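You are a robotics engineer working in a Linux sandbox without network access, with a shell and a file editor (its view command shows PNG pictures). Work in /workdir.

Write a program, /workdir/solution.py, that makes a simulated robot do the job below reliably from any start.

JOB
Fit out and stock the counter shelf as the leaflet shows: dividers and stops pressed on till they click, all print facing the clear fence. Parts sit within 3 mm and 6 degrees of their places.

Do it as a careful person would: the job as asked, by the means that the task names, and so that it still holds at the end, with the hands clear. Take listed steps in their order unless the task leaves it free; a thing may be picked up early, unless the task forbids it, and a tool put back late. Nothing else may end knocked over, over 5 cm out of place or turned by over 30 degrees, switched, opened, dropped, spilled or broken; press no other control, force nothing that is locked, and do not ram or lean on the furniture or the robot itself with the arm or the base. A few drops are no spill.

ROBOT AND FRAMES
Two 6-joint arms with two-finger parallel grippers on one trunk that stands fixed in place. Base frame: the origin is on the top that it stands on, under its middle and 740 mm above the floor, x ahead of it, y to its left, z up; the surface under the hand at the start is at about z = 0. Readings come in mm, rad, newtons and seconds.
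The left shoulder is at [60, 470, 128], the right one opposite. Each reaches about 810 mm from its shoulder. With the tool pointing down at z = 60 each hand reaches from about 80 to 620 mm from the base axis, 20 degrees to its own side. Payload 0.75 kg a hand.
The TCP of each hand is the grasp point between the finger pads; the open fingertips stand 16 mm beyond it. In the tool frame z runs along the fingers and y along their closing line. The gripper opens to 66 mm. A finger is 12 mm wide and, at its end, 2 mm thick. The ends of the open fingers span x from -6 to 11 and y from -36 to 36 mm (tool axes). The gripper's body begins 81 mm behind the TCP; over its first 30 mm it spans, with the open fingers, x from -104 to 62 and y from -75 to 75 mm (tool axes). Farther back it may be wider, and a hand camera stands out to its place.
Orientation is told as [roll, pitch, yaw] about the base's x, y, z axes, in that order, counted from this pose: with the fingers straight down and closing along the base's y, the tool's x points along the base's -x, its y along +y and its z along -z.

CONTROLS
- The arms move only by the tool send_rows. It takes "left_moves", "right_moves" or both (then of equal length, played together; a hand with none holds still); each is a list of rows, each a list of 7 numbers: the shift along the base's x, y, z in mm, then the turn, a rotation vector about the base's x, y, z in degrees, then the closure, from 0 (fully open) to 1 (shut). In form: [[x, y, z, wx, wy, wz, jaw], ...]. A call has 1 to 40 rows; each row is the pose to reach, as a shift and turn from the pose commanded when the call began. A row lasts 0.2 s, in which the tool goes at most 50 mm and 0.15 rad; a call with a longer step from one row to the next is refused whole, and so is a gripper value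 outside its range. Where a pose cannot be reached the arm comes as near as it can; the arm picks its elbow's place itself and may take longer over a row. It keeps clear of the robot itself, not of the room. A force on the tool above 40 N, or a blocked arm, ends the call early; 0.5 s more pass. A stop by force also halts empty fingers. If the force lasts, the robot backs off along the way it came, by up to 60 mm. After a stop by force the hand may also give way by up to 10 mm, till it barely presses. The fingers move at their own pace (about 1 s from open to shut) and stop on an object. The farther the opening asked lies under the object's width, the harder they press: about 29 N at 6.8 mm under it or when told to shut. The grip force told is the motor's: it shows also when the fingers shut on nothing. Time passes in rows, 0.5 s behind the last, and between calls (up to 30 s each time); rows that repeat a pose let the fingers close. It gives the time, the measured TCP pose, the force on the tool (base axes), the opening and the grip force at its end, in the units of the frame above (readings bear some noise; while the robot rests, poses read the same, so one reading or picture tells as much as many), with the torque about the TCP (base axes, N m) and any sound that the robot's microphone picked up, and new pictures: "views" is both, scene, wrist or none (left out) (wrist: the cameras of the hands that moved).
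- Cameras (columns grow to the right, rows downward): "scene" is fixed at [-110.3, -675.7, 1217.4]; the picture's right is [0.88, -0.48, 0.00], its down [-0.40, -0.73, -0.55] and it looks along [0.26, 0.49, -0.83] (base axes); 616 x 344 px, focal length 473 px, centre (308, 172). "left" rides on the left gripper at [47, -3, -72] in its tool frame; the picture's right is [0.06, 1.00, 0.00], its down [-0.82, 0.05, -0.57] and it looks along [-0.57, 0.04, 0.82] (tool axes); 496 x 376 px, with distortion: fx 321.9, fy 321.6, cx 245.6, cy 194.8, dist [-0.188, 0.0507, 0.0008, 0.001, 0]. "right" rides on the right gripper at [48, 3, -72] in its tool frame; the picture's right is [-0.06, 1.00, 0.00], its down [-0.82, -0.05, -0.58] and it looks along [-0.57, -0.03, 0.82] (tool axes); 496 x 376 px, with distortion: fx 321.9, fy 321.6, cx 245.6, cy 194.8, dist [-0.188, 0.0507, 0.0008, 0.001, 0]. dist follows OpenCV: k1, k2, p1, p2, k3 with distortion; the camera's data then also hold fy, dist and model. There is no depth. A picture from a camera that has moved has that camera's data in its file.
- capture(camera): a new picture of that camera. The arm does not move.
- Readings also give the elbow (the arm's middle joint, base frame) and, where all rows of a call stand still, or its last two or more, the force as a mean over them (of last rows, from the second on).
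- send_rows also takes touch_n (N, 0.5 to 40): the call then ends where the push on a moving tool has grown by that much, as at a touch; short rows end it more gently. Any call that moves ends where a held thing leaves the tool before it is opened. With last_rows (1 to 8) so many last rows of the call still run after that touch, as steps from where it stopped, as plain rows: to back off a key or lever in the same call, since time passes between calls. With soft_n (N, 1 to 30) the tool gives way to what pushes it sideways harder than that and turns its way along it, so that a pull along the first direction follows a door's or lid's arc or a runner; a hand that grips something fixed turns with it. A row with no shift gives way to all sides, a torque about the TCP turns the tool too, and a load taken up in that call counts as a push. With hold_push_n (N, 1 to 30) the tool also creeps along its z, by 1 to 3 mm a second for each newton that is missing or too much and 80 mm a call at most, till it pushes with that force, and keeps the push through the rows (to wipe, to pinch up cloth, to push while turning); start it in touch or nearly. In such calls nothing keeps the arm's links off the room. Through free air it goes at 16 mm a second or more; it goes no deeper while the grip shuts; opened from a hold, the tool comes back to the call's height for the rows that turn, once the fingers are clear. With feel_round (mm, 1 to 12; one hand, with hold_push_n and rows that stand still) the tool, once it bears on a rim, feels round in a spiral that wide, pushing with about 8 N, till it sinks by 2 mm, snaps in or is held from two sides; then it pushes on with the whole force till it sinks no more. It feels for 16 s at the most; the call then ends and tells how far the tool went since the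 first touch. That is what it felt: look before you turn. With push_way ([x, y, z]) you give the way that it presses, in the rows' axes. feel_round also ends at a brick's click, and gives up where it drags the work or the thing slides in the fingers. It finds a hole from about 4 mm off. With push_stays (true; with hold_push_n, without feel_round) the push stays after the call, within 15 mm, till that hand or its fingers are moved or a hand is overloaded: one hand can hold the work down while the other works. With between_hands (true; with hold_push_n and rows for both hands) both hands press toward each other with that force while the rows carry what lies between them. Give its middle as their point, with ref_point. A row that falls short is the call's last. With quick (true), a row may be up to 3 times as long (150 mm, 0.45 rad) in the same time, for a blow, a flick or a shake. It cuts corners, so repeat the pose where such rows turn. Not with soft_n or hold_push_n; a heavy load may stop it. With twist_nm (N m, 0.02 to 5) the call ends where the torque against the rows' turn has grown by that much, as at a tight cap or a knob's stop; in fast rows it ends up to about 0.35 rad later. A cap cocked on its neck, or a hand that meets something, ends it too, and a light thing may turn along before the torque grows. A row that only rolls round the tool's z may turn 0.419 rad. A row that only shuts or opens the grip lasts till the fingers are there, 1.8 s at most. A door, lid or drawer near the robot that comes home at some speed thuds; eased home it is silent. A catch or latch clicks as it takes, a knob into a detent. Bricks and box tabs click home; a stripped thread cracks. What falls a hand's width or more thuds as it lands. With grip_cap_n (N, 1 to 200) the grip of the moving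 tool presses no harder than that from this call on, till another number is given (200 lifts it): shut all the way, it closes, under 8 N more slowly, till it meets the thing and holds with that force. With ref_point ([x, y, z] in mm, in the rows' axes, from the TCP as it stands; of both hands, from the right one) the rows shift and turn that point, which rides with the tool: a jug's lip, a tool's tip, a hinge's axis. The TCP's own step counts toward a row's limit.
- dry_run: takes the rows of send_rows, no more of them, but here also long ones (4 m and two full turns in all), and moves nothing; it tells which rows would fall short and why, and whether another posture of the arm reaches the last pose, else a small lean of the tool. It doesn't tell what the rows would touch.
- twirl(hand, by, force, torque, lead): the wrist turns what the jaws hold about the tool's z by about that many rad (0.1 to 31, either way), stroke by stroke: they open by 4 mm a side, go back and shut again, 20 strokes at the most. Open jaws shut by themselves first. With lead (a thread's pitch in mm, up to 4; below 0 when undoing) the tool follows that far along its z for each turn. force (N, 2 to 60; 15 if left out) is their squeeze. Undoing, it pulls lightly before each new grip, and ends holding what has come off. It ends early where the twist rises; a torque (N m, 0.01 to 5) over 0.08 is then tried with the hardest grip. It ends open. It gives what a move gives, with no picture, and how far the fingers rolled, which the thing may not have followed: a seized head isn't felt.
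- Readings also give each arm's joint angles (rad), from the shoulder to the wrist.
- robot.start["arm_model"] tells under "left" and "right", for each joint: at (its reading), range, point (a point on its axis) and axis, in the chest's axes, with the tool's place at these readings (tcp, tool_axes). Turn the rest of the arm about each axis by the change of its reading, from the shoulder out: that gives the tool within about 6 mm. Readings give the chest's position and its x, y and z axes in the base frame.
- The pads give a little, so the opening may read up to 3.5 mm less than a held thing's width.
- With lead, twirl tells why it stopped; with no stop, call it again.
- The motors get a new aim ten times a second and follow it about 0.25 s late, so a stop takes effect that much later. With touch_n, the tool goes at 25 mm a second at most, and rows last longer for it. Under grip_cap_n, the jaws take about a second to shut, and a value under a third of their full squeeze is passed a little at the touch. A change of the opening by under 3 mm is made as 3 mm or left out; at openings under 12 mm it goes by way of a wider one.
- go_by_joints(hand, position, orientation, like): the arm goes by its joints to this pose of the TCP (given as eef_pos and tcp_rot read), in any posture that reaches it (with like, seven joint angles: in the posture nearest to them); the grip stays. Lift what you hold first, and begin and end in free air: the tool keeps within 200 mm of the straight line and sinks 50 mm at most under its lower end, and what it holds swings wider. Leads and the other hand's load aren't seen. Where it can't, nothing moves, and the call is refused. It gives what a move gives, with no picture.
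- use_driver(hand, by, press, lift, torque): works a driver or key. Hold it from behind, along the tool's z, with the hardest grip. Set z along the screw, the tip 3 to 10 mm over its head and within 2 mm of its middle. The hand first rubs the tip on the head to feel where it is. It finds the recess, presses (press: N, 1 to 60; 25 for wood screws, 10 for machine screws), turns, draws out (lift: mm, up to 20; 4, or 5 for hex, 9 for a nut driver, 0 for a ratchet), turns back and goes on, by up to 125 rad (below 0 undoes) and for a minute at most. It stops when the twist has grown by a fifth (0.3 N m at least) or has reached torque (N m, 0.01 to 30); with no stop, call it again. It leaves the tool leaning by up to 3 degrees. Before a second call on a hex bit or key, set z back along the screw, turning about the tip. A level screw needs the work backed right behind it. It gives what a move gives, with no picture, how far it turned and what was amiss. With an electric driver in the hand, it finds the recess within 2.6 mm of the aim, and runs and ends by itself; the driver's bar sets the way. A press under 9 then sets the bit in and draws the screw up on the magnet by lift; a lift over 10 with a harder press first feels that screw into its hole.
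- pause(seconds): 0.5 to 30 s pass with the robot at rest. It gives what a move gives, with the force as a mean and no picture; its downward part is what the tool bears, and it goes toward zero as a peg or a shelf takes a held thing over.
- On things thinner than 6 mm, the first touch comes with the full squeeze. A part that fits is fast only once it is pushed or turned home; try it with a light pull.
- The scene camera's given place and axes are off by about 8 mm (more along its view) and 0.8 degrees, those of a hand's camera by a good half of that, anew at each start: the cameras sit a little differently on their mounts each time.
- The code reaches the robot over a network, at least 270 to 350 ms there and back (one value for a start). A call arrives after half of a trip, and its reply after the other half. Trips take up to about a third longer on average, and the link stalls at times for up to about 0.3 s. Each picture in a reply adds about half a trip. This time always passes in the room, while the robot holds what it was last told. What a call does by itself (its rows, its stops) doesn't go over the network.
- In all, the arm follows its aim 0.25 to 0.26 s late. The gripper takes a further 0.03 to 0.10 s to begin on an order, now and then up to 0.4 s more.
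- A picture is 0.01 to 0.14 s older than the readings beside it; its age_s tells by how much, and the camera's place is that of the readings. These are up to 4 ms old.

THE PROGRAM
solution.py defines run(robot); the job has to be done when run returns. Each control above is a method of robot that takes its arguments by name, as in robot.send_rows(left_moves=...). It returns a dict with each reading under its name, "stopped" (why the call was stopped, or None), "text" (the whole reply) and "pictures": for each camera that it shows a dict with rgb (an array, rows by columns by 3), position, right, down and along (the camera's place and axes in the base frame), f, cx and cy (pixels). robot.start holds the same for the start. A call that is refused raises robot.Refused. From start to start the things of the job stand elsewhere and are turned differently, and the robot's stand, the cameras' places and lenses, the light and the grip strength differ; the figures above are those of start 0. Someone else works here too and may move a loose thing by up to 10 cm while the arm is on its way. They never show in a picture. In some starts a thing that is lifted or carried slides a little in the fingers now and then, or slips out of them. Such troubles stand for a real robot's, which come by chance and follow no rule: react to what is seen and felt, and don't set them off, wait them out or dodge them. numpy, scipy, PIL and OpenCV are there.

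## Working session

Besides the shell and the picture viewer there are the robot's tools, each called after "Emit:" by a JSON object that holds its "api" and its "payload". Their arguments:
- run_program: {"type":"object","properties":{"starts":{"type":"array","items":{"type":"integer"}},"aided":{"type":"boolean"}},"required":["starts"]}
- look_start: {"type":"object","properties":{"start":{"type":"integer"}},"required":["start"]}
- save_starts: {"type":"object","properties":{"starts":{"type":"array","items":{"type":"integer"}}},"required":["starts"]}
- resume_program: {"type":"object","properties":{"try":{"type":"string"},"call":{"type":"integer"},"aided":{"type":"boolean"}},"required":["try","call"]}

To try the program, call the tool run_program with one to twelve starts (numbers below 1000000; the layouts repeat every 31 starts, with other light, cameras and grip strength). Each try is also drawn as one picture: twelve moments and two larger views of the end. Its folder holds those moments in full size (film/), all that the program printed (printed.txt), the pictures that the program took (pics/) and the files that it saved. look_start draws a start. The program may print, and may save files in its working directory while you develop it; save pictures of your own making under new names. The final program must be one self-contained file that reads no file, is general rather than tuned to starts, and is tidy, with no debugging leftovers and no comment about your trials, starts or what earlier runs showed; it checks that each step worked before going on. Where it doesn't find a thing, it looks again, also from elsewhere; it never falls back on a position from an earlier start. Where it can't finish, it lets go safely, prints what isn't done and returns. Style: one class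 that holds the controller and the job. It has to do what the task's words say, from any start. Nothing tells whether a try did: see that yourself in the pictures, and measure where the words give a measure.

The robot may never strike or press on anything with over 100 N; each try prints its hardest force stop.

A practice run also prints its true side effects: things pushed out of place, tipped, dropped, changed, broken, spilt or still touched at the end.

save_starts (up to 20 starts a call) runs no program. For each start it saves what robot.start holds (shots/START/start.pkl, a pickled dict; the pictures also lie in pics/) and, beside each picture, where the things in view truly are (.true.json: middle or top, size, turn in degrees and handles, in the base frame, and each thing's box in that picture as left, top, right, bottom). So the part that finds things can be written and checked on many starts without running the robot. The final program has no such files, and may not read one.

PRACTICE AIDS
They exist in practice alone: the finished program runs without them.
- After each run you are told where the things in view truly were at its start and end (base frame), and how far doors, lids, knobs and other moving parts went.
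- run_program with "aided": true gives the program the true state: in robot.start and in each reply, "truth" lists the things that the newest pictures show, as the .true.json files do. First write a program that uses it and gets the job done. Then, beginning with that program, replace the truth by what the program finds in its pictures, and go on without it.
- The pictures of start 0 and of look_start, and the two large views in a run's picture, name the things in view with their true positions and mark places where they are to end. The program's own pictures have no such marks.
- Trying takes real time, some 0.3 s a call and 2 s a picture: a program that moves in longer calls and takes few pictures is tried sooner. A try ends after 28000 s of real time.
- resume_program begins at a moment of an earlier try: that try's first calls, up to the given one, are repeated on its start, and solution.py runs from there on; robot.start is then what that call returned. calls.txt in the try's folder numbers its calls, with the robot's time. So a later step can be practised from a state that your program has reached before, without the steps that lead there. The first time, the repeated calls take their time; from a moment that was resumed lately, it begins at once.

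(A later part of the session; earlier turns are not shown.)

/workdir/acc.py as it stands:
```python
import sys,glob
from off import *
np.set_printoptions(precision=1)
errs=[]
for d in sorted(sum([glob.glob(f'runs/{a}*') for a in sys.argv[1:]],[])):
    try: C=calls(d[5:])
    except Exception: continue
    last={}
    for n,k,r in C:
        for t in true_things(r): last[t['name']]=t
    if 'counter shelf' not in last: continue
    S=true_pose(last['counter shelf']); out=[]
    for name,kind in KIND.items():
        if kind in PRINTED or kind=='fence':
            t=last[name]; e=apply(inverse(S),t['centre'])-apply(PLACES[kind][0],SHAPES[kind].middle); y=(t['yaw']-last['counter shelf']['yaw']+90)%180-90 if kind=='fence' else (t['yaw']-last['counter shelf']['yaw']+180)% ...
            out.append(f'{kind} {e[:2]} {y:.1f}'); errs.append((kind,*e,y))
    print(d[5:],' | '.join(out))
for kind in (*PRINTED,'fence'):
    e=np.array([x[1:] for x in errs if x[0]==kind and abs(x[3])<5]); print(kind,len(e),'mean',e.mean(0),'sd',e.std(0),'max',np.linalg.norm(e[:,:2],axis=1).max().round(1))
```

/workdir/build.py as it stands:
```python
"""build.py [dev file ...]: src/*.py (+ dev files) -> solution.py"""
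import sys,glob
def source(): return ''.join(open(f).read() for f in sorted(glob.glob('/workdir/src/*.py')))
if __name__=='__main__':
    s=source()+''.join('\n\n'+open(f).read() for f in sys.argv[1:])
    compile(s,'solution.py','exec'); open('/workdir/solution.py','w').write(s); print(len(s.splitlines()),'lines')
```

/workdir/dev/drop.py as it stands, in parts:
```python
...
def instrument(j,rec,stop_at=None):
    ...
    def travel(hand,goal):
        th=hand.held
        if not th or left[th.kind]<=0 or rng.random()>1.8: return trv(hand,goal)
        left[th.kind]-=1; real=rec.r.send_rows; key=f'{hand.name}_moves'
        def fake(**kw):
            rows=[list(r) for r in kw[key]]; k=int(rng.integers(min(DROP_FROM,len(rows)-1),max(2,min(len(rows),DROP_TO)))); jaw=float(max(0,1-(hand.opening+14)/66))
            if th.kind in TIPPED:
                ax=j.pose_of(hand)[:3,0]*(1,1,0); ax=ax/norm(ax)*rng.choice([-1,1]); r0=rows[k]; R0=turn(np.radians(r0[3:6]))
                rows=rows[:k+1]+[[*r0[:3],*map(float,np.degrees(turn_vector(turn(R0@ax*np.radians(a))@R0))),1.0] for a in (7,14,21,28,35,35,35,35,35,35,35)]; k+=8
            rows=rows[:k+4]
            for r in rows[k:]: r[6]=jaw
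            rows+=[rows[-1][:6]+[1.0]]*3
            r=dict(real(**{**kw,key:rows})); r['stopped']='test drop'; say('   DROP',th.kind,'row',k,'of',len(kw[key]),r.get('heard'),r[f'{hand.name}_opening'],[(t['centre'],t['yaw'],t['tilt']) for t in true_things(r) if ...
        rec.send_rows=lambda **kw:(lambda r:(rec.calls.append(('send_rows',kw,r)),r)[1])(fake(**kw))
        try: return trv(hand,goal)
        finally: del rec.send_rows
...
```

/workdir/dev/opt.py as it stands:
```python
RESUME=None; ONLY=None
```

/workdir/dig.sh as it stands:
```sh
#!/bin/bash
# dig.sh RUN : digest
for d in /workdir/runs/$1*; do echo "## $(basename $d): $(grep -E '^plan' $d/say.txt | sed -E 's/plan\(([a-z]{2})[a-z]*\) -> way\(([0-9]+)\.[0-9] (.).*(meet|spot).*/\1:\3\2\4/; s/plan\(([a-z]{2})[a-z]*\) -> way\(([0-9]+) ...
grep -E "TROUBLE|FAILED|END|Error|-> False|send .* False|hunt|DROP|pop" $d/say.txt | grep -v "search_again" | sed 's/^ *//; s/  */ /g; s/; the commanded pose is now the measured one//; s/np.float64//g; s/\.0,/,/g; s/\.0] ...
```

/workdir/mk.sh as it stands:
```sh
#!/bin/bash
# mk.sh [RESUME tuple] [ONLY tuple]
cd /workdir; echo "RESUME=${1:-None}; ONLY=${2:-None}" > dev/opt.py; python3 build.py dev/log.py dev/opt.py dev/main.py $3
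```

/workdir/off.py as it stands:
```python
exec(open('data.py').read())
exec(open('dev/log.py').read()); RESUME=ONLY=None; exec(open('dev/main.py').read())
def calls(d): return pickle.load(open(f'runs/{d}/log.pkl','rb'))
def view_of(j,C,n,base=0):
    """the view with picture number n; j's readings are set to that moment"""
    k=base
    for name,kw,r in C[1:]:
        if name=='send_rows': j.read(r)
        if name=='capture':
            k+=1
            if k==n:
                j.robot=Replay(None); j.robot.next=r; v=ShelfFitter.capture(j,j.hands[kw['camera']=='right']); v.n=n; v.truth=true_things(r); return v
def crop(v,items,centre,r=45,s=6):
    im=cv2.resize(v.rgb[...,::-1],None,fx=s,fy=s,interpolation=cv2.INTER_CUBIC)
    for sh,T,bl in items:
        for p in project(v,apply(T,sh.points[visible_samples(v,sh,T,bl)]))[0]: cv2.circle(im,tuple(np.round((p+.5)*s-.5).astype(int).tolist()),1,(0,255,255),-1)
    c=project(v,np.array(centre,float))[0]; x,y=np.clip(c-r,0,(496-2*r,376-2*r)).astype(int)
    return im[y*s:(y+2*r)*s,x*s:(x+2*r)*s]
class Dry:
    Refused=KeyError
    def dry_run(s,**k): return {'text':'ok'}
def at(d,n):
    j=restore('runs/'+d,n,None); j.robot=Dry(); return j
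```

Emit:
{"api": "run_program", "payload": {"starts": [169,184,185,186,187,188,189,190,191,192,193,194], "aided": true}}

```text
start 169: the program ran to its end; ended at 1534 s after 837 calls; force stops 0; side effects: none; picture: runs/060_start169/film.png
truly, at the start (base frame, mm): counter shelf middle [234.0, 12.0, 19.0], turned 36.0 degrees; front fence middle [442.0, -234.0, 25.0], turned -94.0 degrees; header board middle [490.0, -238.0, 76.0], turned -94.0 degrees; dish bar pack middle [210.0, -410.0, 34.0], turned 20.0 degrees; freshener pack middle [632.0, -182.0, 45.0], turned -23.0 degrees; rose soap pack middle [273.0, -224.0, 38.0], turned 15.0 degrees; lane divider middle [301.0, 208.0, 28.0], turned -91.0 degrees; lane divider middle [307.0, 254.0, 28.0], turned -83.0 degrees; lane divider middle [296.0, 306.0, 28.0], turned -93.0 degrees; lane divider middle [356.0, 371.0, 28.0], turned -64.0 degrees; back stop middle [404.0, 275.0, 6.0], turned -180.0 degrees; back stop middle [484.0, 347.0, 6.0], turned -29.0 degrees; back stop middle [439.0, 116.0, 6.0], turned -16.0 degrees; panel holder middle [466.0, -236.0, 13.0], turned -94.0 degrees; counter shelf leaflet middle [652.0, 183.0, 133.0], turned -92.0 degrees; figure three tile middle [395.0, 493.0, 35.0], turned -90.0 degrees
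truly, at the end (base frame, mm): counter shelf middle [234.0, 12.0, 19.0], turned 36.0 degrees; front fence middle [272.0, -39.0, 35.0], turned -144.0 degrees; header board middle [195.0, 65.0, 86.0], turned 36.0 degrees; dish bar pack middle [190.0, -60.0, 52.0], turned 36.0 degrees; freshener pack middle [262.0, -9.0, 63.0], turned 34.0 degrees; rose soap pack middle [326.0, 37.0, 56.0], turned 36.0 degrees; lane divider middle [127.0, -66.0, 46.0], turned -144.0 degrees; lane divider middle [342.0, 90.0, 46.0], turned -144.0 degrees; lane divider middle [270.0, 38.0, 46.0], turned 36.0 degrees; back stop middle [305.0, 65.0, 39.0], turned 36.0 degrees; back stop middle [242.0, 18.0, 39.0], turned 36.0 degrees; figure four tile middle [325.0, 517.0, 35.0], turned -90.0 degrees; figure five tile middle [325.0, 565.0, 35.0], turned -90.0 degrees; figure three tile middle [395.0, 493.0, 35.0], turned -90.0 degrees; figure one tile middle [395.0, 541.0, 35.0], turned -90.0 degrees; rupee tile middle [325.0, 613.0, 35.0], turned -90.0 degrees
Trouble: the blue is out of reach.
Trouble: the blue is not where it was.
The shelf is fitted out and stocked.

start 184: the program ran to its end; ended at 1605 s after 915 calls; force stops 0; side effects: none; picture: runs/060_start184/film.png
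truly, at the start (base frame, mm): counter shelf middle [255.0, 9.0, 19.0], turned 75.0 degrees; front fence middle [402.0, -154.0, 25.0], turned -90.0 degrees; header board middle [450.0, -154.0, 76.0], turned -90.0 degrees; dish bar pack middle [1.0, -147.0, 34.0], turned 22.0 degrees; freshener pack middle [298.0, -330.0, 45.0], turned -107.0 degrees; rose soap pack middle [254.0, -230.0, 38.0], turned 71.0 degrees; lane divider middle [266.0, 255.0, 28.0], turned -90.0 degrees; lane divider middle [133.0, 281.0, 28.0], turned -84.0 degrees; lane divider middle [279.0, 334.0, 28.0], turned -104.0 degrees; lane divider middle [308.0, 404.0, 28.0], turned -87.0 degrees; back stop middle [176.0, 227.0, 6.0], turned -169.0 degrees; back stop middle [215.0, 398.0, 6.0], turned 81.0 degrees; back stop middle [478.0, 386.0, 6.0], turned -136.0 degrees; figure three tile middle [345.0, 543.0, 35.0], turned -90.0 degrees; figure four tile middle [275.0, 567.0, 35.0], turned -90.0 degrees; figure one tile middle [345.0, 591.0, 35.0], turned -90.0 degrees
truly, at the end (base frame, mm): counter shelf middle [255.0, 9.0, 19.0], turned 75.0 degrees; front fence middle [317.0, -8.0, 35.0], turned -105.0 degrees; header board middle [191.0, 26.0, 86.0], turned 75.0 degrees; dish bar pack middle [266.0, -75.0, 52.0], turned 74.0 degrees; freshener pack middle [290.0, 11.0, 63.0], turned 74.0 degrees; rose soap pack middle [309.0, 86.0, 56.0], turned 75.0 degrees; lane divider middle [220.0, -119.0, 46.0], turned 75.0 degrees; lane divider middle [249.0, -14.0, 46.0], turned 75.0 degrees; lane divider middle [290.0, 137.0, 46.0], turned -105.0 degrees; lane divider middle [267.0, 52.0, 46.0], turned 75.0 degrees; back stop middle [278.0, 95.0, 39.0], turned 75.0 degrees; back stop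 middle [257.0, 19.0, 39.0], turned 75.0 degrees; back stop middle [233.0, -67.0, 39.0], turned 76.0 degrees; figure three tile middle [345.0, 543.0, 35.0], turned -90.0 degrees; figure four tile middle [275.0, 567.0, 35.0], turned -90.0 degrees; figure one tile middle [345.0, 591.0, 35.0], turned -90.0 degrees
Trouble: the shelf is not where it was.
Trouble: the shelf was not found.
Trouble: the shelf was not found.
The shelf is fitted out and stocked.

start 185: the program ran to its end; ended at 1683 s after 965 calls; force stops 0; side effects: none; picture: runs/060_start185/film.png
truly, at the start (base frame, mm): counter shelf middle [225.0, 56.0, 19.0], turned -142.0 degrees; front fence middle [459.0, -162.0, 25.0], turned -94.0 degrees; header board middle [507.0, -165.0, 76.0], turned -94.0 degrees; dish bar pack middle [387.0, -253.0, 34.0], turned -74.0 degrees; freshener pack middle [243.0, -255.0, 45.0], turned -29.0 degrees; rose soap pack middle [176.0, -356.0, 38.0], turned -148.0 degrees; lane divider middle [341.0, 239.0, 28.0], turned -87.0 degrees; lane divider middle [306.0, 287.0, 28.0], turned -102.0 degrees; lane divider middle [341.0, 335.0, 28.0], turned -93.0 degrees; lane divider middle [289.0, 421.0, 28.0], turned -122.0 degrees; back stop middle [133.0, 328.0, 6.0], turned 73.0 degrees; back stop middle [492.0, 156.0, 6.0], turned -32.0 degrees; back stop middle [183.0, 255.0, 6.0], turned -104.0 degrees; figure three tile middle [395.0, 543.0, 35.0], turned -90.0 degrees; figure four tile middle [325.0, 567.0, 35.0], turned -90.0 degrees; figure one tile middle [395.0, 591.0, 35.0], turned -90.0 degrees
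truly, at the end (base frame, mm): counter shelf middle [225.0, 56.0, 19.0], turned -142.0 degrees; front fence middle [186.0, 107.0, 35.0], turned -142.0 degrees; header board middle [265.0, 4.0, 86.0], turned -142.0 degrees; dish bar pack middle [267.0, 130.0, 52.0], turned -142.0 degrees; freshener pack middle [197.0, 75.0, 63.0], turned -142.0 degrees; rose soap pack middle [135.0, 27.0, 56.0], turned -142.0 degrees; lane divider middle [120.0, -25.0, 46.0], turned 38.0 degrees; lane divider middle [330.0, 137.0, 46.0], turned 38.0 degrees; lane divider middle [190.0, 29.0, 46.0], turned 38.0 degrees; lane divider middle [244.0, 71.0, 46.0], turned -142.0 degrees; back stop middle [288.0, 104.0, 39.0], turned -142.0 degrees; back stop middle [155.0, 1.0, 39.0], turned -142.0 degrees; back stop middle [218.0, 49.0, 39.0], turned 38.0 degrees; figure four tile middle [325.0, 567.0, 35.0], turned -90.0 degrees; figure three tile middle [395.0, 543.0, 35.0], turned -90.0 degrees; figure five tile middle [325.0, 615.0, 35.0], turned -90.0 degrees
Trouble: the blue was not lifted.
Trouble: the right hand has not got through.
The shelf is fitted out and stocked.

start 186: the program ran to its end; ended at 1487 s after 845 calls; force stops 0; side effects: none; picture: runs/060_start186/film.png
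truly, at the start (base frame, mm): counter shelf middle [260.0, -50.0, 19.0], turned -90.0 degrees; front fence middle [407.0, -239.0, 25.0], turned -90.0 degrees; header board middle [455.0, -239.0, 76.0], turned -90.0 degrees; dish bar pack middle [191.0, -293.0, 34.0], turned -169.0 degrees; freshener pack middle [212.0, -371.0, 45.0], turned 14.0 degrees; rose soap pack middle [554.0, -263.0, 38.0], turned 72.0 degrees; lane divider middle [239.0, 160.0, 28.0], turned -88.0 degrees; lane divider middle [186.0, 199.0, 28.0], turned -84.0 degrees; lane divider middle [222.0, 258.0, 28.0], turned -93.0 degrees; lane divider middle [193.0, 328.0, 28.0], turned -96.0 degrees; back stop middle [117.0, 92.0, 6.0], turned -137.0 degrees; back stop middle [328.0, 119.0, 7.0], turned 0.0 degrees; back stop middle [387.0, 283.0, 6.0], turned -18.0 degrees; figure three tile middle [345.0, 443.0, 35.0], turned -90.0 degrees; figure four tile middle [275.0, 467.0, 35.0], turned -90.0 degrees; figure one tile middle [345.0, 491.0, 35.0], turned -90.0 degrees
truly, at the end (base frame, mm): counter shelf middle [260.0, -50.0, 19.0], turned -90.0 degrees; front fence middle [196.0, -51.0, 35.0], turned -90.0 degrees; header board middle [326.0, -51.0, 86.0], turned -90.0 degrees; dish bar pack middle [227.0, 28.0, 52.0], turned -90.0 degrees; freshener pack middle [228.0, -60.0, 63.0], turned -90.0 degrees; rose soap pack middle [227.0, -138.0, 56.0], turned -91.0 degrees; lane divider middle [260.0, -94.0, 46.0], turned 90.0 degrees; lane divider middle [260.0, 83.0, 46.0], turned -90.0 degrees; lane divider middle [260.0, -183.0, 46.0], turned 90.0 degrees; lane divider middle [260.0, -26.0, 46.0], turned 90.0 degrees; back stop middle [261.0, 29.0, 39.0], turned -90.0 degrees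; figure nine tile middle [345.0, 539.0, 35.0], turned -90.0 degrees; figure one tile middle [345.0, 491.0, 35.0], turned -90.0 degrees; figure five tile middle [275.0, 515.0, 35.0], turned -90.0 degrees; rupee tile middle [275.0, 563.0, 35.0], turned -90.0 degrees; figure four tile middle [275.0, 467.0, 35.0], turned -90.0 degrees
Trouble: the red does not sit right.
The shelf is fitted out and stocked.

start 187: the program ran to its end; ended at 1553 s after 912 calls; force stops 0; side effects: none; picture: runs/060_start187/film.png
truly, at the start (base frame, mm): counter shelf middle [289.0, -5.0, 19.0], turned 87.0 degrees; front fence middle [460.0, -142.0, 25.0], turned -89.0 degrees; header board middle [508.0, -142.0, 76.0], turned -89.0 degrees; dish bar pack middle [43.0, -153.0, 34.0], turned 173.0 degrees; freshener pack middle [310.0, -240.0, 45.0], turned -66.0 degrees; rose soap pack middle [153.0, -308.0, 38.0], turned 97.0 degrees; lane divider middle [362.0, 202.0, 28.0], turned -106.0 degrees; lane divider middle [284.0, 254.0, 28.0], turned -93.0 degrees; lane divider middle [295.0, 305.0, 28.0], turned -94.0 degrees; lane divider middle [289.0, 360.0, 28.0], turned -104.0 degrees; back stop middle [112.0, 105.0, 6.0], turned -43.0 degrees; back stop middle [490.0, 306.0, 6.0], turned -57.0 degrees; back stop middle [195.0, 440.0, 6.0], turned -44.0 degrees; figure four tile middle [325.0, 517.0, 35.0], turned -90.0 degrees; figure three tile middle [395.0, 493.0, 35.0], turned -90.0 degrees; figure five tile middle [325.0, 565.0, 35.0], turned -90.0 degrees
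truly, at the end (base frame, mm): counter shelf middle [289.0, -5.0, 19.0], turned 87.0 degrees; front fence middle [353.0, -9.0, 35.0], turned -93.0 degrees; header board middle [223.0, -2.0, 86.0], turned 87.0 degrees; dish bar pack middle [317.0, -85.0, 52.0], turned 88.0 degrees; freshener pack middle [322.0, 4.0, 63.0], turned 87.0 degrees; rose soap pack middle [325.0, 83.0, 56.0], turned 87.0 degrees; lane divider middle [282.0, -138.0, 46.0], turned -93.0 degrees; lane divider middle [296.0, 128.0, 46.0], turned -93.0 degrees; lane divider middle [288.0, -29.0, 46.0], turned -93.0 degrees; lane divider middle [291.0, 39.0, 46.0], turned -93.0 degrees; back stop middle [293.0, 84.0, 39.0], turned 87.0 degrees; back stop middle [284.0, -83.0, 39.0], turned 88.0 degrees; back stop middle [289.0, 5.0, 39.0], turned 87.0 degrees; figure four tile middle [325.0, 517.0, 35.0], turned -90.0 degrees; figure five tile middle [325.0, 565.0, 35.0], turned -90.0 degrees; figure three tile middle [395.0, 493.0, 35.0], turned -90.0 degrees
Trouble: no path to the held stop.
Trouble: the red is not where it was.
Trouble: the right hand has not got through.
The shelf is fitted out and stocked.

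start 188: the program ran to its end; ended at 1461 s after 876 calls; force stops 0; side effects: none; picture: runs/060_start188/film.png
truly, at the start (base frame, mm): counter shelf middle [141.0, -244.0, 19.0], turned 126.0 degrees; front fence middle [410.0, -440.0, 25.0], turned -90.0 degrees; header board middle [458.0, -440.0, 76.0], turned -90.0 degrees; dish bar pack middle [564.0, -466.0, 34.0], turned 36.0 degrees; freshener pack middle [289.0, -472.0, 45.0], turned 51.0 degrees; rose soap pack middle [195.0, -598.0, 38.0], turned 4.0 degrees; lane divider middle [193.0, -33.0, 28.0], turned -89.0 degrees; lane divider middle [249.0, 5.0, 28.0], turned -97.0 degrees; lane divider middle [286.0, 47.0, 28.0], turned -96.0 degrees; lane divider middle [269.0, 123.0, 28.0], turned -107.0 degrees; back stop middle [334.0, -54.0, 6.0], turned -159.0 degrees; back stop middle [410.0, -229.0, 6.0], turned 75.0 degrees; back stop middle [426.0, -133.0, 6.0], turned 108.0 degrees; figure seven tile middle [345.0, 387.0, 35.0], turned -90.0 degrees; top bar middle [435.0, 355.0, 13.0], turned -90.0 degrees; offer sign leaflet middle [604.0, 510.0, 133.0], turned -90.0 degrees
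truly, at the end (base frame, mm): counter shelf middle [141.0, -244.0, 19.0], turned 126.0 degrees; front fence middle [194.0, -207.0, 35.0], turned -54.0 degrees; header board middle [87.0, -282.0, 86.0], turned 126.0 degrees; dish bar pack middle [213.0, -288.0, 52.0], turned 126.0 degrees; freshener pack middle [163.0, -216.0, 63.0], turned 126.0 degrees; rose soap pack middle [116.0, -152.0, 56.0], turned 125.0 degrees; lane divider middle [115.0, -208.0, 46.0], turned -54.0 degrees; lane divider middle [64.0, -136.0, 46.0], turned -54.0 degrees; lane divider middle [219.0, -352.0, 46.0], turned 126.0 degrees; lane divider middle [155.0, -264.0, 46.0], turned 126.0 degrees; panel holder middle [433.0, -440.0, 13.0], turned -90.0 degrees; offer sign leaflet middle [604.0, 510.0, 133.0], turned -90.0 degrees; top bar middle [435.0, 355.0, 13.0], turned -90.0 degrees; figure holder middle [310.0, 315.0, 8.0], turned -90.0 degrees; figure three tile middle [345.0, 243.0, 35.0], turned -90.0 degrees
The shelf is fitted out and stocked.

start 189: the program ran to its end; ended at 1515 s after 793 calls; force stops 0; side effects: none; picture: runs/060_start189/film.png
truly, at the start (base frame, mm): counter shelf middle [215.0, -2.0, 19.0], turned 106.0 degrees; front fence middle [463.0, -203.0, 25.0], turned -91.0 degrees; header board middle [511.0, -204.0, 76.0], turned -91.0 degrees; dish bar pack middle [350.0, -260.0, 34.0], turned -67.0 degrees; freshener pack middle [232.0, -332.0, 45.0], turned 79.0 degrees; rose soap pack middle [144.0, -255.0, 38.0], turned -106.0 degrees; lane divider middle [201.0, 193.0, 28.0], turned -79.0 degrees; lane divider middle [352.0, 216.0, 28.0], turned -110.0 degrees; lane divider middle [172.0, 242.0, 28.0], turned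 -98.0 degrees; lane divider middle [232.0, 335.0, 28.0], turned -77.0 degrees; back stop middle [442.0, 329.0, 6.0], turned -147.0 degrees; back stop middle [420.0, 90.0, 6.0], turned 14.0 degrees; back stop middle [405.0, -67.0, 6.0], turned -159.0 degrees; panel holder middle [487.0, -203.0, 13.0], turned -91.0 degrees; counter shelf leaflet middle [648.0, 137.0, 133.0], turned -89.0 degrees; figure three tile middle [395.0, 493.0, 35.0], turned -90.0 degrees
truly, at the end (base frame, mm): counter shelf middle [215.0, -2.0, 19.0], turned 106.0 degrees; front fence middle [277.0, 15.0, 35.0], turned -74.0 degrees; header board middle [151.0, -20.0, 86.0], turned 106.0 degrees; dish bar pack middle [267.0, -69.0, 52.0], turned 106.0 degrees; freshener pack middle [243.0, 15.0, 63.0], turned 106.0 degrees; rose soap pack middle [222.0, 92.0, 56.0], turned 105.0 degrees; lane divider middle [251.0, -130.0, 46.0], turned 106.0 degrees; lane divider middle [179.0, 126.0, 46.0], turned -74.0 degrees; lane divider middle [203.0, 41.0, 46.0], turned -75.0 degrees; lane divider middle [222.0, -25.0, 46.0], turned 106.0 degrees; back stop middle [236.0, -78.0, 39.0], turned 106.0 degrees; back stop middle [212.0, 7.0, 39.0], turned 106.0 degrees; back stop middle [190.0, 83.0, 39.0], turned -75.0 degrees; figure four tile middle [325.0, 517.0, 35.0], turned -90.0 degrees; figure five tile middle [325.0, 565.0, 35.0], turned -90.0 degrees; figure one tile middle [395.0, 541.0, 35.0], turned -90.0 degrees
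Trouble: the right hand has not got through.
Trouble: the header does not sit right.
The shelf is fitted out and stocked.

start 190: the program ran to its end; ended at 1578 s after 762 calls; force stops 0; side effects: none; picture: runs/060_start190/film.png
truly, at the start (base frame, mm): counter shelf middle [260.0, 0.0, 19.0], turned -90.0 degrees; front fence middle [415.0, -216.0, 25.0], turned -90.0 degrees; header board middle [463.0, -216.0, 76.0], turned -90.0 degrees; dish bar pack middle [346.0, -312.0, 34.0], turned 113.0 degrees; freshener pack middle [116.0, -179.0, 45.0], turned 161.0 degrees; rose soap pack middle [304.0, -202.0, 38.0], turned -175.0 degrees; lane divider middle [161.0, 215.0, 28.0], turned -88.0 degrees; lane divider middle [244.0, 253.0, 28.0], turned -92.0 degrees; lane divider middle [241.0, 304.0, 28.0], turned -96.0 degrees; lane divider middle [247.0, 383.0, 28.0], turned -81.0 degrees; back stop middle [470.0, 159.0, 6.0], turned 87.0 degrees; back stop middle [97.0, 264.0, 6.0], turned 84.0 degrees; back stop middle [385.0, 183.0, 6.0], turned -145.0 degrees; panel holder middle [439.0, -216.0, 13.0], turned -90.0 degrees; figure three tile middle [345.0, 493.0, 35.0], turned -90.0 degrees; figure four tile middle [275.0, 517.0, 35.0], turned -90.0 degrees
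truly, at the end (base frame, mm): counter shelf middle [260.0, 0.0, 19.0], turned -90.0 degrees; front fence middle [196.0, 1.0, 35.0], turned 90.0 degrees; header board middle [326.0, 0.0, 86.0], turned -90.0 degrees; dish bar pack middle [227.0, 78.0, 52.0], turned -90.0 degrees; freshener pack middle [228.0, -10.0, 63.0], turned -90.0 degrees; rose soap pack middle [227.0, -89.0, 56.0], turned -90.0 degrees; lane divider middle [260.0, -44.0, 46.0], turned -90.0 degrees; lane divider middle [260.0, -133.0, 46.0], turned 90.0 degrees; lane divider middle [260.0, 133.0, 46.0], turned 90.0 degrees; lane divider middle [260.0, 24.0, 46.0], turned -90.0 degrees; back stop middle [261.0, 79.0, 39.0], turned 90.0 degrees; figure one tile middle [345.0, 541.0, 35.0], turned -90.0 degrees; figure three tile middle [345.0, 493.0, 35.0], turned -90.0 degrees; figure four tile middle [275.0, 517.0, 35.0], turned -90.0 degrees; figure five tile middle [275.0, 565.0, 35.0], turned -90.0 degrees; figure nine tile middle [345.0, 589.0, 35.0], turned -90.0 degrees
Trouble: the right hand has not got through.
Trouble: the green was not lifted.
Trouble: the right hand has not got through.
The shelf is fitted out and stocked.

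start 191: the program ran to its end; ended at 1456 s after 801 calls; force stops 0; side effects: none; picture: runs/060_start191/film.png
truly, at the start (base frame, mm): counter shelf middle [217.0, -178.0, 19.0], turned -144.0 degrees; front fence middle [427.0, -311.0, 25.0], turned -92.0 degrees; header board middle [475.0, -313.0, 76.0], turned -92.0 degrees; dish bar pack middle [341.0, -405.0, 34.0], turned 71.0 degrees; freshener pack middle [201.0, -405.0, 45.0], turned 14.0 degrees; rose soap pack middle [337.0, -614.0, 38.0], turned -142.0 degrees; lane divider middle [294.0, 8.0, 28.0], turned -88.0 degrees; lane divider middle [286.0, 48.0, 28.0], turned -96.0 degrees; lane divider middle [283.0, 102.0, 28.0], turned -92.0 degrees; lane divider middle [228.0, 145.0, 28.0], turned -104.0 degrees; back stop middle [426.0, 180.0, 6.0], turned -30.0 degrees; back stop middle [437.0, -95.0, 6.0], turned 40.0 degrees; back stop middle [424.0, 78.0, 6.0], turned -90.0 degrees; panel holder middle [451.0, -312.0, 13.0], turned -92.0 degrees; figure three tile middle [395.0, 293.0, 35.0], turned -90.0 degrees; counter shelf leaflet middle [647.0, -132.0, 133.0], turned -88.0 degrees
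truly, at the end (base frame, mm): counter shelf middle [217.0, -178.0, 19.0], turned -144.0 degrees; front fence middle [179.0, -126.0, 35.0], turned 36.0 degrees; header board middle [256.0, -231.0, 86.0], turned -144.0 degrees; dish bar pack middle [261.0, -105.0, 52.0], turned -144.0 degrees; freshener pack middle [191.0, -156.0, 63.0], turned -144.0 degrees; rose soap pack middle [126.0, -203.0, 56.0], turned -144.0 degrees; lane divider middle [110.0, -256.0, 46.0], turned 36.0 degrees; lane divider middle [181.0, -204.0, 46.0], turned 36.0 degrees; lane divider middle [236.0, -163.0, 46.0], turned 36.0 degrees; lane divider middle [324.0, -99.0, 46.0], turned 36.0 degrees; back stop middle [146.0, -231.0, 39.0], turned -144.0 degrees; back stop middle [209.0, -184.0, 39.0], turned -143.0 degrees; figure seven tile middle [395.0, 437.0, 35.0], turned -90.0 degrees; rupee tile middle [325.0, 413.0, 35.0], turned -90.0 degrees; sign foot middle [305.0, 620.0, 20.0], turned -90.0 degrees; thumb nut middle [240.0, 430.0, 8.0], turned -90.0 degrees
The shelf is fitted out and stocked.

start 192: the program ran to its end; ended at 1511 s after 818 calls; force stops 0; side effects: none; picture: runs/060_start192/film.png
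truly, at the start (base frame, mm): counter shelf middle [260.0, -7.0, 19.0], turned -99.0 degrees; front fence middle [455.0, -212.0, 25.0], turned -95.0 degrees; header board middle [503.0, -216.0, 76.0], turned -95.0 degrees; dish bar pack middle [328.0, -413.0, 34.0], turned 95.0 degrees; freshener pack middle [352.0, -230.0, 45.0], turned -136.0 degrees; rose soap pack middle [142.0, -312.0, 38.0], turned 10.0 degrees; lane divider middle [326.0, 195.0, 28.0], turned -90.0 degrees; lane divider middle [239.0, 240.0, 28.0], turned -99.0 degrees; lane divider middle [312.0, 299.0, 28.0], turned -93.0 degrees; lane divider middle [311.0, 352.0, 28.0], turned -92.0 degrees; back stop middle [506.0, 95.0, 6.0], turned -14.0 degrees; back stop middle [198.0, 391.0, 6.0], turned 61.0 degrees; back stop middle [437.0, 85.0, 6.0], turned 156.0 degrees; panel holder middle [479.0, -214.0, 13.0], turned -95.0 degrees; counter shelf leaflet middle [669.0, 182.0, 133.0], turned -91.0 degrees; figure three tile middle [395.0, 493.0, 35.0], turned -90.0 degrees
truly, at the end (base frame, mm): counter shelf middle [260.0, -7.0, 19.0], turned -99.0 degrees; front fence middle [197.0, 2.0, 35.0], turned -99.0 degrees; header board middle [325.0, -17.0, 86.0], turned -99.0 degrees; dish bar pack middle [240.0, 76.0, 52.0], turned -99.0 degrees; freshener pack middle [226.0, -14.0, 63.0], turned -98.0 degrees; rose soap pack middle [213.0, -90.0, 56.0], turned -98.0 degrees; lane divider middle [240.0, -138.0, 46.0], turned -99.0 degrees; lane divider middle [253.0, -51.0, 46.0], turned 81.0 degrees; lane divider middle [280.0, 124.0, 46.0], turned 81.0 degrees; lane divider middle [264.0, 17.0, 46.0], turned 81.0 degrees; back stop middle [273.0, 71.0, 39.0], turned 81.0 degrees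; back stop middle [259.0, -17.0, 39.0], turned -99.0 degrees; back stop middle [247.0, -95.0, 39.0], turned -99.0 degrees; figure five tile middle [325.0, 565.0, 35.0], turned -90.0 degrees; figure nine tile middle [395.0, 589.0, 35.0], turned -90.0 degrees; figure holder middle [360.0, 565.0, 8.0], turned -90.0 degrees
Trouble: the green is not where it was.
The shelf is fitted out and stocked.

start 193: the program ran to its end; ended at 1328 s after 724 calls; force stops 0; side effects: none; picture: runs/060_start193/film.png
truly, at the start (base frame, mm): counter shelf middle [310.0, -100.0, 19.0], turned -90.0 degrees; front fence middle [465.0, -324.0, 25.0], turned -95.0 degrees; header board middle [513.0, -328.0, 76.0], turned -95.0 degrees; dish bar pack middle [375.0, -359.0, 34.0], turned -73.0 degrees; freshener pack middle [178.0, -310.0, 45.0], turned 70.0 degrees; rose soap pack middle [262.0, -442.0, 38.0], turned -105.0 degrees; lane divider middle [368.0, 105.0, 28.0], turned -95.0 degrees; lane divider middle [227.0, 128.0, 28.0], turned -94.0 degrees; lane divider middle [415.0, 224.0, 28.0], turned -123.0 degrees; lane divider middle [152.0, 237.0, 28.0], turned -62.0 degrees; back stop middle [251.0, 352.0, 6.0], turned 130.0 degrees; back stop middle [500.0, 107.0, 6.0], turned -54.0 degrees; back stop middle [468.0, -32.0, 6.0], turned -163.0 degrees; figure three tile middle [395.0, 393.0, 35.0], turned -90.0 degrees; panel holder middle [489.0, -326.0, 13.0], turned -95.0 degrees; figure four tile middle [325.0, 417.0, 35.0], turned -90.0 degrees
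truly, at the end (base frame, mm): counter shelf middle [310.0, -100.0, 19.0], turned -90.0 degrees; front fence middle [246.0, -100.0, 35.0], turned -90.0 degrees; header board middle [376.0, -100.0, 86.0], turned -90.0 degrees; dish bar pack middle [278.0, -21.0, 52.0], turned -90.0 degrees; freshener pack middle [278.0, -110.0, 63.0], turned -90.0 degrees; rose soap pack middle [278.0, -188.0, 56.0], turned -90.0 degrees; lane divider middle [310.0, -233.0, 46.0], turned 90.0 degrees; lane divider middle [310.0, -144.0, 46.0], turned 90.0 degrees; lane divider middle [310.0, 33.0, 46.0], turned 90.0 degrees; lane divider middle [310.0, -76.0, 46.0], turned 90.0 degrees; back stop middle [311.0, -110.0, 39.0], turned -90.0 degrees; back stop middle [311.0, -21.0, 39.0], turned -90.0 degrees; rupee tile middle [325.0, 513.0, 35.0], turned -90.0 degrees; figure five tile middle [325.0, 465.0, 35.0], turned -90.0 degrees; figure seven tile middle [395.0, 537.0, 35.0], turned -90.0 degrees; figure nine tile middle [395.0, 489.0, 35.0], turned -90.0 degrees
The shelf is fitted out and stocked.

start 194: the program ran to its end; ended at 1441 s after 847 calls; force stops 0; side effects: none; picture: runs/060_start194/film.png
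truly, at the start (base frame, mm): counter shelf middle [260.0, -100.0, 19.0], turned -90.0 degrees; front fence middle [393.0, -268.0, 25.0], turned -99.0 degrees; header board middle [440.0, -276.0, 76.0], turned -99.0 degrees; dish bar pack middle [108.0, -193.0, 34.0], turned 80.0 degrees; freshener pack middle [126.0, -323.0, 45.0], turned -39.0 degrees; rose soap pack middle [277.0, -509.0, 38.0], turned -79.0 degrees; lane divider middle [192.0, 93.0, 28.0], turned -65.0 degrees; lane divider middle [342.0, 143.0, 28.0], turned -71.0 degrees; lane divider middle [265.0, 193.0, 28.0], turned -86.0 degrees; lane divider middle [258.0, 274.0, 28.0], turned -99.0 degrees; back stop middle [104.0, 185.0, 6.0], turned 130.0 degrees; back stop middle [394.0, -71.0, 6.0], turned -160.0 degrees; back stop middle [433.0, 255.0, 6.0], turned -136.0 degrees; counter shelf leaflet middle [607.0, 3.0, 133.0], turned -91.0 degrees; figure three tile middle [345.0, 393.0, 35.0], turned -90.0 degrees; panel holder middle [417.0, -272.0, 13.0], turned -99.0 degrees
truly, at the end (base frame, mm): counter shelf middle [260.0, -100.0, 19.0], turned -90.0 degrees; front fence middle [196.0, -100.0, 35.0], turned -90.0 degrees; header board middle [326.0, -100.0, 86.0], turned -90.0 degrees; dish bar pack middle [227.0, -22.0, 52.0], turned -90.0 degrees; freshener pack middle [228.0, -109.0, 63.0], turned -90.0 degrees; rose soap pack middle [227.0, -190.0, 56.0], turned -90.0 degrees; lane divider middle [260.0, 33.0, 46.0], turned -90.0 degrees; lane divider middle [260.0, -233.0, 46.0], turned -90.0 degrees; lane divider middle [260.0, -144.0, 46.0], turned 90.0 degrees; lane divider middle [260.0, -76.0, 46.0], turned -90.0 degrees; back stop middle [261.0, -21.0, 39.0], turned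 -90.0 degrees; figure seven tile middle [345.0, 537.0, 35.0], turned -90.0 degrees; figure nine tile middle [345.0, 489.0, 35.0], turned -90.0 degrees; rupee tile middle [275.0, 513.0, 35.0], turned -90.0 degrees; figure one tile middle [345.0, 441.0, 35.0], turned -90.0 degrees; figure five tile middle [275.0, 465.0, 35.0], turned -90.0 degrees
The shelf is fitted out and stocked.
```

```bash
cd /workdir && python3 acc.py 060 | tail -5 | cut -c1-170; ./dig.sh 060 14 150 | grep -v "^END\|enter(\|push_home\|register(" 
```

```text
green 12 mean [ 0.2 -0.   0.1  0. ] sd [0.4 0.5 0.  0.4] max 1.0
blue 12 mean [ 0.  -0.1  0.1 -0.2] sd [1.1 0.8 0.  0.7] max 2.2
red 12 mean [ 0.2 -0.3  0.6 -0.2] sd [0.6 0.7 0.  0.6] max 1.6
header 12 mean [ 0.1 -0.8  0.5  0. ] sd [0.5 0.2 0.  0. ] max 1.3
fence 12 mean [-0.1  0.  -0.   0. ] sd [0.7 0.3 0.  0. ] max 1.3
## 060_start169: st:l8H st:l8H st:l9H di:l13S di:r3 di:l0 di:l0 di:l0 fe:r14H gr:r0 re:r0 bl:r12S bl:r15S bl:r17S bl:r0 he:r15H 
TROUBLE the blue is out of reach
refit blue v133r 0.12/72 [-1.8 -1.7 -2.9] [-2.4 -1.7 2. ] FAILED
TROUBLE the blue is not where it was
hunt hunt134.pkl blue [ 637. -182.3 0. ] 41s [([628, -188, 46], 0, (0.75), 468), ([628, -188, 46], 0, (0.75), 468), ([732, 14, 66], 92, (0.07), 170)] 
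## 060_start184: st:l8H st:l9H st:l8H di:l20H di:l0 di:l0 di:l0 fe:r10 bl:r0 bl:r5 re:r3 gr:r23S gr:l0 he:r9 
refit shelf v109r 0.39/258 [9.3 0.9 0.6] [-0.6 -0.6 -1.1] FAILED
TROUBLE the shelf is not where it was
hunt hunt110.pkl shelf [267.6 10.9 0. ] 31s [([267, 11, 21], 0, (0.48), 4742)] TRUE [([255, 9, 19], 0)]
TROUBLE the shelf was not found
hunt hunt113.pkl shelf [283.9 -30.5 0. ] 36s [([268, 11, 21], 0, (0.48), 4197), ([266, 8, 20], 0, (0.35), 4275)] TRUE [([255, 9, 19], 0)]
TROUBLE the shelf was not found
refit red v150r 0.31/77 [-0. 0.1 -1. ] [1.5 0.1 0.2] FAILED
## 060_start185: st:l10H st:l8H st:l19H di:l13S di:r5 di:l0 di:l0 di:l0 fe:r26S fe:r14H gr:r8S gr:l0 bl:r8S bl:r8S bl:l0 re:r10S re:r10S re:l2 he:r0 
send right False stopped in row 6 (right hand): the held thing left the tool None [-0.2 0.4 -1.4] #736
TROUBLE the blue was not lifted
hunt hunt128.pkl blue [ 238.8 -259.4 0. ] 51s [([238, -262, 46], 0, (0.75), 513), ([238, -262, 46], 0, (0.75), 513)] TRUE [([240, -260, 45], 0)]
send right False stopped in row 7 (right hand): the held thing left the tool thud [-0.3 0.2 0.5] #829
TROUBLE the right hand has not got through
hunt hunt148.pkl red [ 249.5 -235.5 0. ] 39s [([226, -283, 40], 0, (0.72), 488), ([226, -283, 40], 0, (0.72), 488), ([67, -58, 72], 93, (0.47), 151)] 
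## 060_start186: st:l8H st:l8H st:l9H di:l20H di:l20H di:l0 di:l0 fe:r10 bl:r0 gr:r0 re:r0 re:r0 he:r0 
sits_right(red [ 89 -32 18] ) -> False [ 2.5 -0.2 0.5] true [ 91. -32. 56.] yaw 0 tilt 0
TROUBLE the red does not sit right
## 060_start187: st:l8H st:l9H st:l16H st:l8H di:l0 di:l20H di:l0 di:l0 fe:r10 bl:r0 re:r9S re:l0 re:l4 gr:r6 he:r0 he:r5 
TROUBLE no path to the held stop
refit red v124l 0.24/109 [7.5 1.3 1.7] [ 0.1 -0.3 -1.8] FAILED
TROUBLE the red is not where it was
hunt hunt125.pkl red [149.6 30.4 0. ] 54s [([95, 51, 39], 0, (0.81), 462), ([95, 51, 39], 0, (0.81), 462), ([95, 51, 39], 0, (0.81), 462)] TRUE [([100
send right False None None [-1.7 -4.9 -1.7] OOR #866
TROUBLE the right hand has not got through
## 060_start188: st:l9H st:r24S st:l8H st:r24S st:l8H di:r11 di:r0 di:r0 di:l8S di:r0 fe:r10 gr:r0 bl:r0 re:r0 he:r0 
refit stop v62r 0.32/82 [-0.1 0.9 1.1] [ 0.8 0.2 -0.1] FAILED
## 060_start189: st:r8H st:l8H st:l8H di:l0 di:l8S di:r0 di:l0 di:l0 fe:r10 gr:r0 bl:r0 re:r0 re:r8S re:l0 he:r15 he:r2 
TROUBLE the right hand has not got through
sits_right(header [ 0 67 18] ) -> False [-1.2 4.5 -0.4] true [ 0.9 68.4 86. ] yaw 0 tilt 2
TROUBLE the header does not sit right
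## 060_start190: st:l8H st:l8H st:l11H st:l0 di:l20H di:l0 di:l0 di:l0 fe:r10 gr:r0 gr:r0 re:r0 bl:r0 bl:r0 he:r0 
send right False stopped in row 19 (right hand): the held thing left the tool None [-0.4 -1.5 -0.2] #237
TROUBLE the right hand has not got through
hunt hunt70.pkl stop [244.8 13.7 0. ] 48s [([280, -13, 41], 1, (0.66), 454), ([280, -13, 41], 0, (0.66), 454), ([280, -13, 41], 0, (0.65), 456)] TRUE 
send right False stopped in row 6 (right hand): the held thing left the tool None [-0.3 -0.1 -1.9] #519
TROUBLE the green was not lifted
hunt hunt115.pkl green [ 344.2 -312.3 0. ] 52s [([348, -312, 35], 0, (0.63), 506), ([348, -312, 35], 0, (0.63), 506), ([348, -312, 35], 0, (0.63), 506
send right False stopped in row 11 (right hand): the held thing left the tool thud [0.3 1.4 0.3] #638
TROUBLE the right hand has not got through
hunt hunt142.pkl blue [ 113.6 -183.5 0. ] 30s [([103, -250, 46], 0, (0.7), 497), ([103, -250, 46], 0, (0.7), 497)] TRUE [([104, -251, 45], 0)]
## 060_start191: st:l8H st:l8H st:l10H di:r0 di:r0 di:l8S di:r0 di:l3 fe:r10 gr:r0 bl:r0 re:r0 he:r0 
## 060_start192: st:l8H st:l8H st:l8H di:l20H di:l0 di:l0 di:l0 fe:r10 gr:r0 gr:r2 bl:r0 re:r0 he:r0 
refit green v108r 0.30/69 [-0.5 2.9 -0.7] [ 0. -0. -3.2] FAILED
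TROUBLE the green is not where it was
hunt hunt109.pkl green [ 338. -410. 0.] 35s [([277, -446, 36], 0, (0.64), 524), ([277, -446, 36], 0, (0.64), 524), ([461, -322, 63], 100, (0.47), 270)
sits_right(blue [ 10 -32 18] ) -> False [ 2.5 -0.7 0.3] true [ 12.2 -32.5 63. ] yaw 1 tilt 0
## 060_start193: st:l8H st:l8H st:r8H di:l8S di:r0 di:l8S di:r0 di:l3 di:l0 fe:r10 gr:r0 bl:r0 re:r0 he:r0 
## 060_start194: st:l8H st:r8H st:l9H di:l8S di:r0 di:l20H di:l0 di:l0 fe:r10 bl:r0 re:r0 gr:r30S gr:l0 he:r0 
```

```bash
cd /workdir && grep -n "" runs/060_start184/say.txt | sed -n '/== fence/,/== green/p' | cut -c1-190 | head -90
```

```text
202:== fence #462
203:plan(fence) -> way(10.7 rightg(x85 c5.3) > rightg(x85 c5.3))
204:pick_up(right fence g(x85 c5.3)) #462 t840 r728
205:  refit holder v96r 0.66/175 [-1.7  8.4  0.5] [-0.5 -0.2  0.1] 
206:  refit fence v96r 0.55/56 [-0.7 -0.2 -0.1] [ 0.  -0.   0.3] 
207:  refit holder v97r 0.70/158 [-0.1  2.6 -0.1] [-0.3 -0.   0. ] 
208:  refit fence v97r 0.62/56 [ 0.1 -0.6  0.1] [-0. -0.  0.] 
209:insert(right [  0 -64  18]) #473 t873 r739
210:  refit shelf v98r 0.68/340 [-1.2  1.8 -1.2] [ 0.2 -0.9 -0.1] 
211:  refit fence v98r 0.52/42 [ 0.9 -0.5  0. ] [-0.5 -0.5 -0.3] 
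212:  measure None [ -0.6 -67.1  99.7] [  -2.2   -0.9 -180. ] true [ -9.1 -66.6  99. ] yaw -180 tilt 0
213:  register(view99 shelf) -> True 0.78/728
214:  refit fence v99l 0.75/176 [-1.9 -7.7 -0.1] [ 0.9 -1.6  0. ] 
215:  panel [ -8.9 -66.2  97.6] tilt 1.8 true [ -9.3 -65.7  98. ] yaw -180 tilt 0
216:  glide 1 [ 0.9 -1.2 20.5] yaw 0.08 F [-0.7  0.1  1.1]
217:  refit shelf v101r 0.66/216 [-0.8  0.2  1.5] [0.3 0.3 0.1] 
218:  register(view100 shelf) -> True 0.74/1127
219:  refit fence v101r 0.72/170 [-0.5  0.4  0.7] [ 0.4  2.7 -0. ] 
220:  measure view100 [  0.2 -65.4  54.5] [  -0.2    4.4 -179.9] true [ -0.1 -65.3  55. ] yaw -180 tilt 2
221:    glide 1 [-0.7 -2.1 14.1] yaw -0.40 F [ 1.8  3.1 -0.9]
222:    settle 5 [-0.6  0.3 11.7] yaw 0.11 F [-0.6 -0.6 -0.4]
223:    glide 1 [ 1.4 -1.2 11.4] yaw 0.20 F [-0.4 -0.3  5.5]
224:    press (7, 0) [-0.7 -1.   9.9] yaw 0.21 F [0.4 2.7 7. ]
225:    press (np.int64(7), 2) [-0.9  0.4  7.8] yaw 0.32 F [0.7 2.9 5.3]
226:    press (np.int64(7), 3.5) [-0.9  0.5  2.6] yaw 0.17 F [2.1 5.3 2.2]
227:  enter(right [  0 -64  18] 0) -> True
228:    glide 1 [-1.3  0.6 -0.4] yaw 0.22 F [-0.3  1.1 10. ]
229:    refit shelf v103r 0.79/123 [-0.1 -0.6  0.5] [0.2 0.8 0.2] 
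230:    register(view102 shelf) -> True 0.73/954
231:    refit fence v103r 0.72/142 [ 0.6  0.5 -0.4] [-0.3 -0.8 -0.2] 
232:    measure view102 [  0.  -64.2  34.7] [  0.9   3.3 179.6] true [ -0.6 -63.3  35. ] yaw -180 tilt 1
233:  push_home(right [  0 -64  18] ) -> True
234:    register(view104 shelf) -> True 0.75/957
235:    register(view105 shelf) -> True 0.67/277
236:    refit fence v104l 0.71/157 [ 0.1 -0.5 -0.5] [-0.3 -0.4  0.1] 
237:  sits_right(fence [  0 -64  18] ) -> True [-0.5 -0.3 -0.5] true [ -0.4 -64.3  35. ] yaw -180 tilt 0
238:== blue #529
239:  read_print(blue) #529 t919 r808
240:    refit blue v106r 0.80/141 [ 1.3 -0.3  0.2] [ 0.4 -0.2 -0.4]  alt[0.8, 0.58]
241:    print blue -0.50
242:plan(blue) -> way(0.0 rightg(x0 c0.0) > rightg(x0 c0.0))
243:pick_up(right blue g(x0 c0.0)) #567 t949 r827
244:  refit blue v107r 0.87/105 [-1.3  0.1 -1.1] [-0.3 -0.3  0.2] 
245:  refit blue v108r 0.89/122 [ 0.1 -0.1 -0.1] [-0.  -0.1 -0. ] 
246:insert(right [ 10 -32  18]) #580 t986 r835
247:  refit shelf v109r 0.39/258 [9.3 0.9 0.6] [-0.6 -0.6 -1.1] FAILED
248:  TROUBLE the shelf is not where it was
249:recover() #582 t994 r841
250:  search_again(shelf) #583 t996 r841
251:    hunt hunt110.pkl shelf [267.6  10.9   0. ] 31s [([267.0, 11.0, 21.0], 0, np.float64(0.48), 4742)] TRUE [([255.0, 9.0, 19.0], 0)]
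252:  search_again() -> False
253:== blue #589
254:  TROUBLE the shelf was not found
255:recover() #589 t1005 r880
256:  search_again(shelf) #590 t1013 r882
257:    hunt hunt113.pkl shelf [283.9 -30.5   0. ] 36s [([268.0, 11.0, 21.0], 0, np.float64(0.48), 4197), ([266.0, 8.0, 20.0], 0, np.float64(0.35), 4275)] TRUE [([255.0, 9.0, 19.0], 0)]
258:  search_again() -> False
259:== blue #596
260:  TROUBLE the shelf was not found
261:recover() #596 t1025 r930
262:  search_again(shelf) #597 t1034 r932
263:    refit shelf v137l 0.71/1574 [-0.3 -0.2  1. ] [ 0.2 -0.2  0.1] 
264:== blue #644
265:plan(blue) -> way(5.0 rightg(x1 c0.0) > rightg(x1 c0.0))
266:insert(right [ 10 -33  18]) #644 t1150 r1007
267:  refit shelf v138r 0.86/180 [ 1.9  1.2 -0.9] [-0.1 -0.1  0. ] 
268:  refit blue v138r 0.52/104 [-0.2  0.   1.5] [ 2.5 -0.1  0. ] 
269:  measure None [  8.3 -24.3 126.7] [ 1.3 -1.9  0.9] true [  8.7 -24.6 119. ] yaw 0 tilt 3
270:  glide 1 [-0.8 -1.4 21.1] yaw -0.53 F [2.4 5.2 0.1]
271:  refit shelf v140r 0.74/262 [-0.1 -0.4 -0.1] [ 0.1 -0.1  0. ] 
272:  register(view139 shelf) -> True 0.71/1210
273:  refit blue v140r 0.69/181 [ 0.2  0.1 -7.1] [ 0.6 -0.7 -0.3] 
274:  measure view139 [  9.5 -33.8  76.9] [-0.4 -0.9 -0.8] true [  9.1 -33.8  77. ] yaw -1 tilt 1
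275:    glide 1 [-1.6  0.6 14. ] yaw 0.30 F [-3.8 -6.6 -2.1]
276:    settle 3 [ 0.4  0.4 13.9] yaw -0.12 F [-1.6 -5.3 -2.1]
277:    glide 1 [ 1.4 -0.2 11.6] yaw 0.38 F [ 0.4  0.2 -1.7]
278:    press (7, 0) [-0.2 -0.  10.6] yaw 0.48 F [ 1.1  3.3 -0.6]
279:    press (7, 2) [-2.  -0.4  9.3] yaw 0.51 F [-1.1 -4.5 -1.6]
280:    press (7, 3.5) [-0.7 -0.9  8.1] yaw 0.48 F [ 1.1  2.7 -0.1]
281:  enter(right [ 10 -33  18] 0) -> False
282:  glide 1 [ 0.2  1.5 17.2] yaw 0.47 F [-4.1 -7.3 -2.7]
283:  refit shelf v142r 0.73/369 [0.1 0.1 0.4] [-0.   0.1  0.1] 
284:  register(view141 shelf) -> True 0.69/1642
285:  refit blue v142r 0.74/184 [-0.1  0.4 -0.3] [-0.1  0.2 -0. ] 
286:  measure view141 [ 10.5 -30.9  79.4] [0.1 0.1 0.4] true [ 10.5 -31.4  79. ] yaw 0 tilt 1
287:    glide 1 [ 1.7  1.6 12.9] yaw -0.11 F [3.6 7.6 0.8]
288:    settle 8 [ 0.   0.5 13.9] yaw 0.37 F [-3.  -6.8 -3.1]
289:    glide 1 [0.9 0.  6.7] yaw 0.16 F [3.  7.5 0.9]
290:  enter(right [ 10 -33  18] 0) -> True
291:    glide 1 [0.3 0.4 0.4] yaw -0.38 F [2.8 6.5 2.5]
```

```bash
cd /workdir && sed -i 's/^DROPS=.*/DROPS=dict(stop=1,divider=1,fence=1,green=1,blue=1,red=1,header=0)/; s/rng.random()>1.8/rng.random()>(.4 if th.kind in CLICKING else .9)/; s/^TIPPED=.*/TIPPED=(); SEED=5; DROP_FROM=2; DROP_TO=25/' dev/drop.py && ./mk.sh None None dev/drop.py
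```

```text
2587 lines
```

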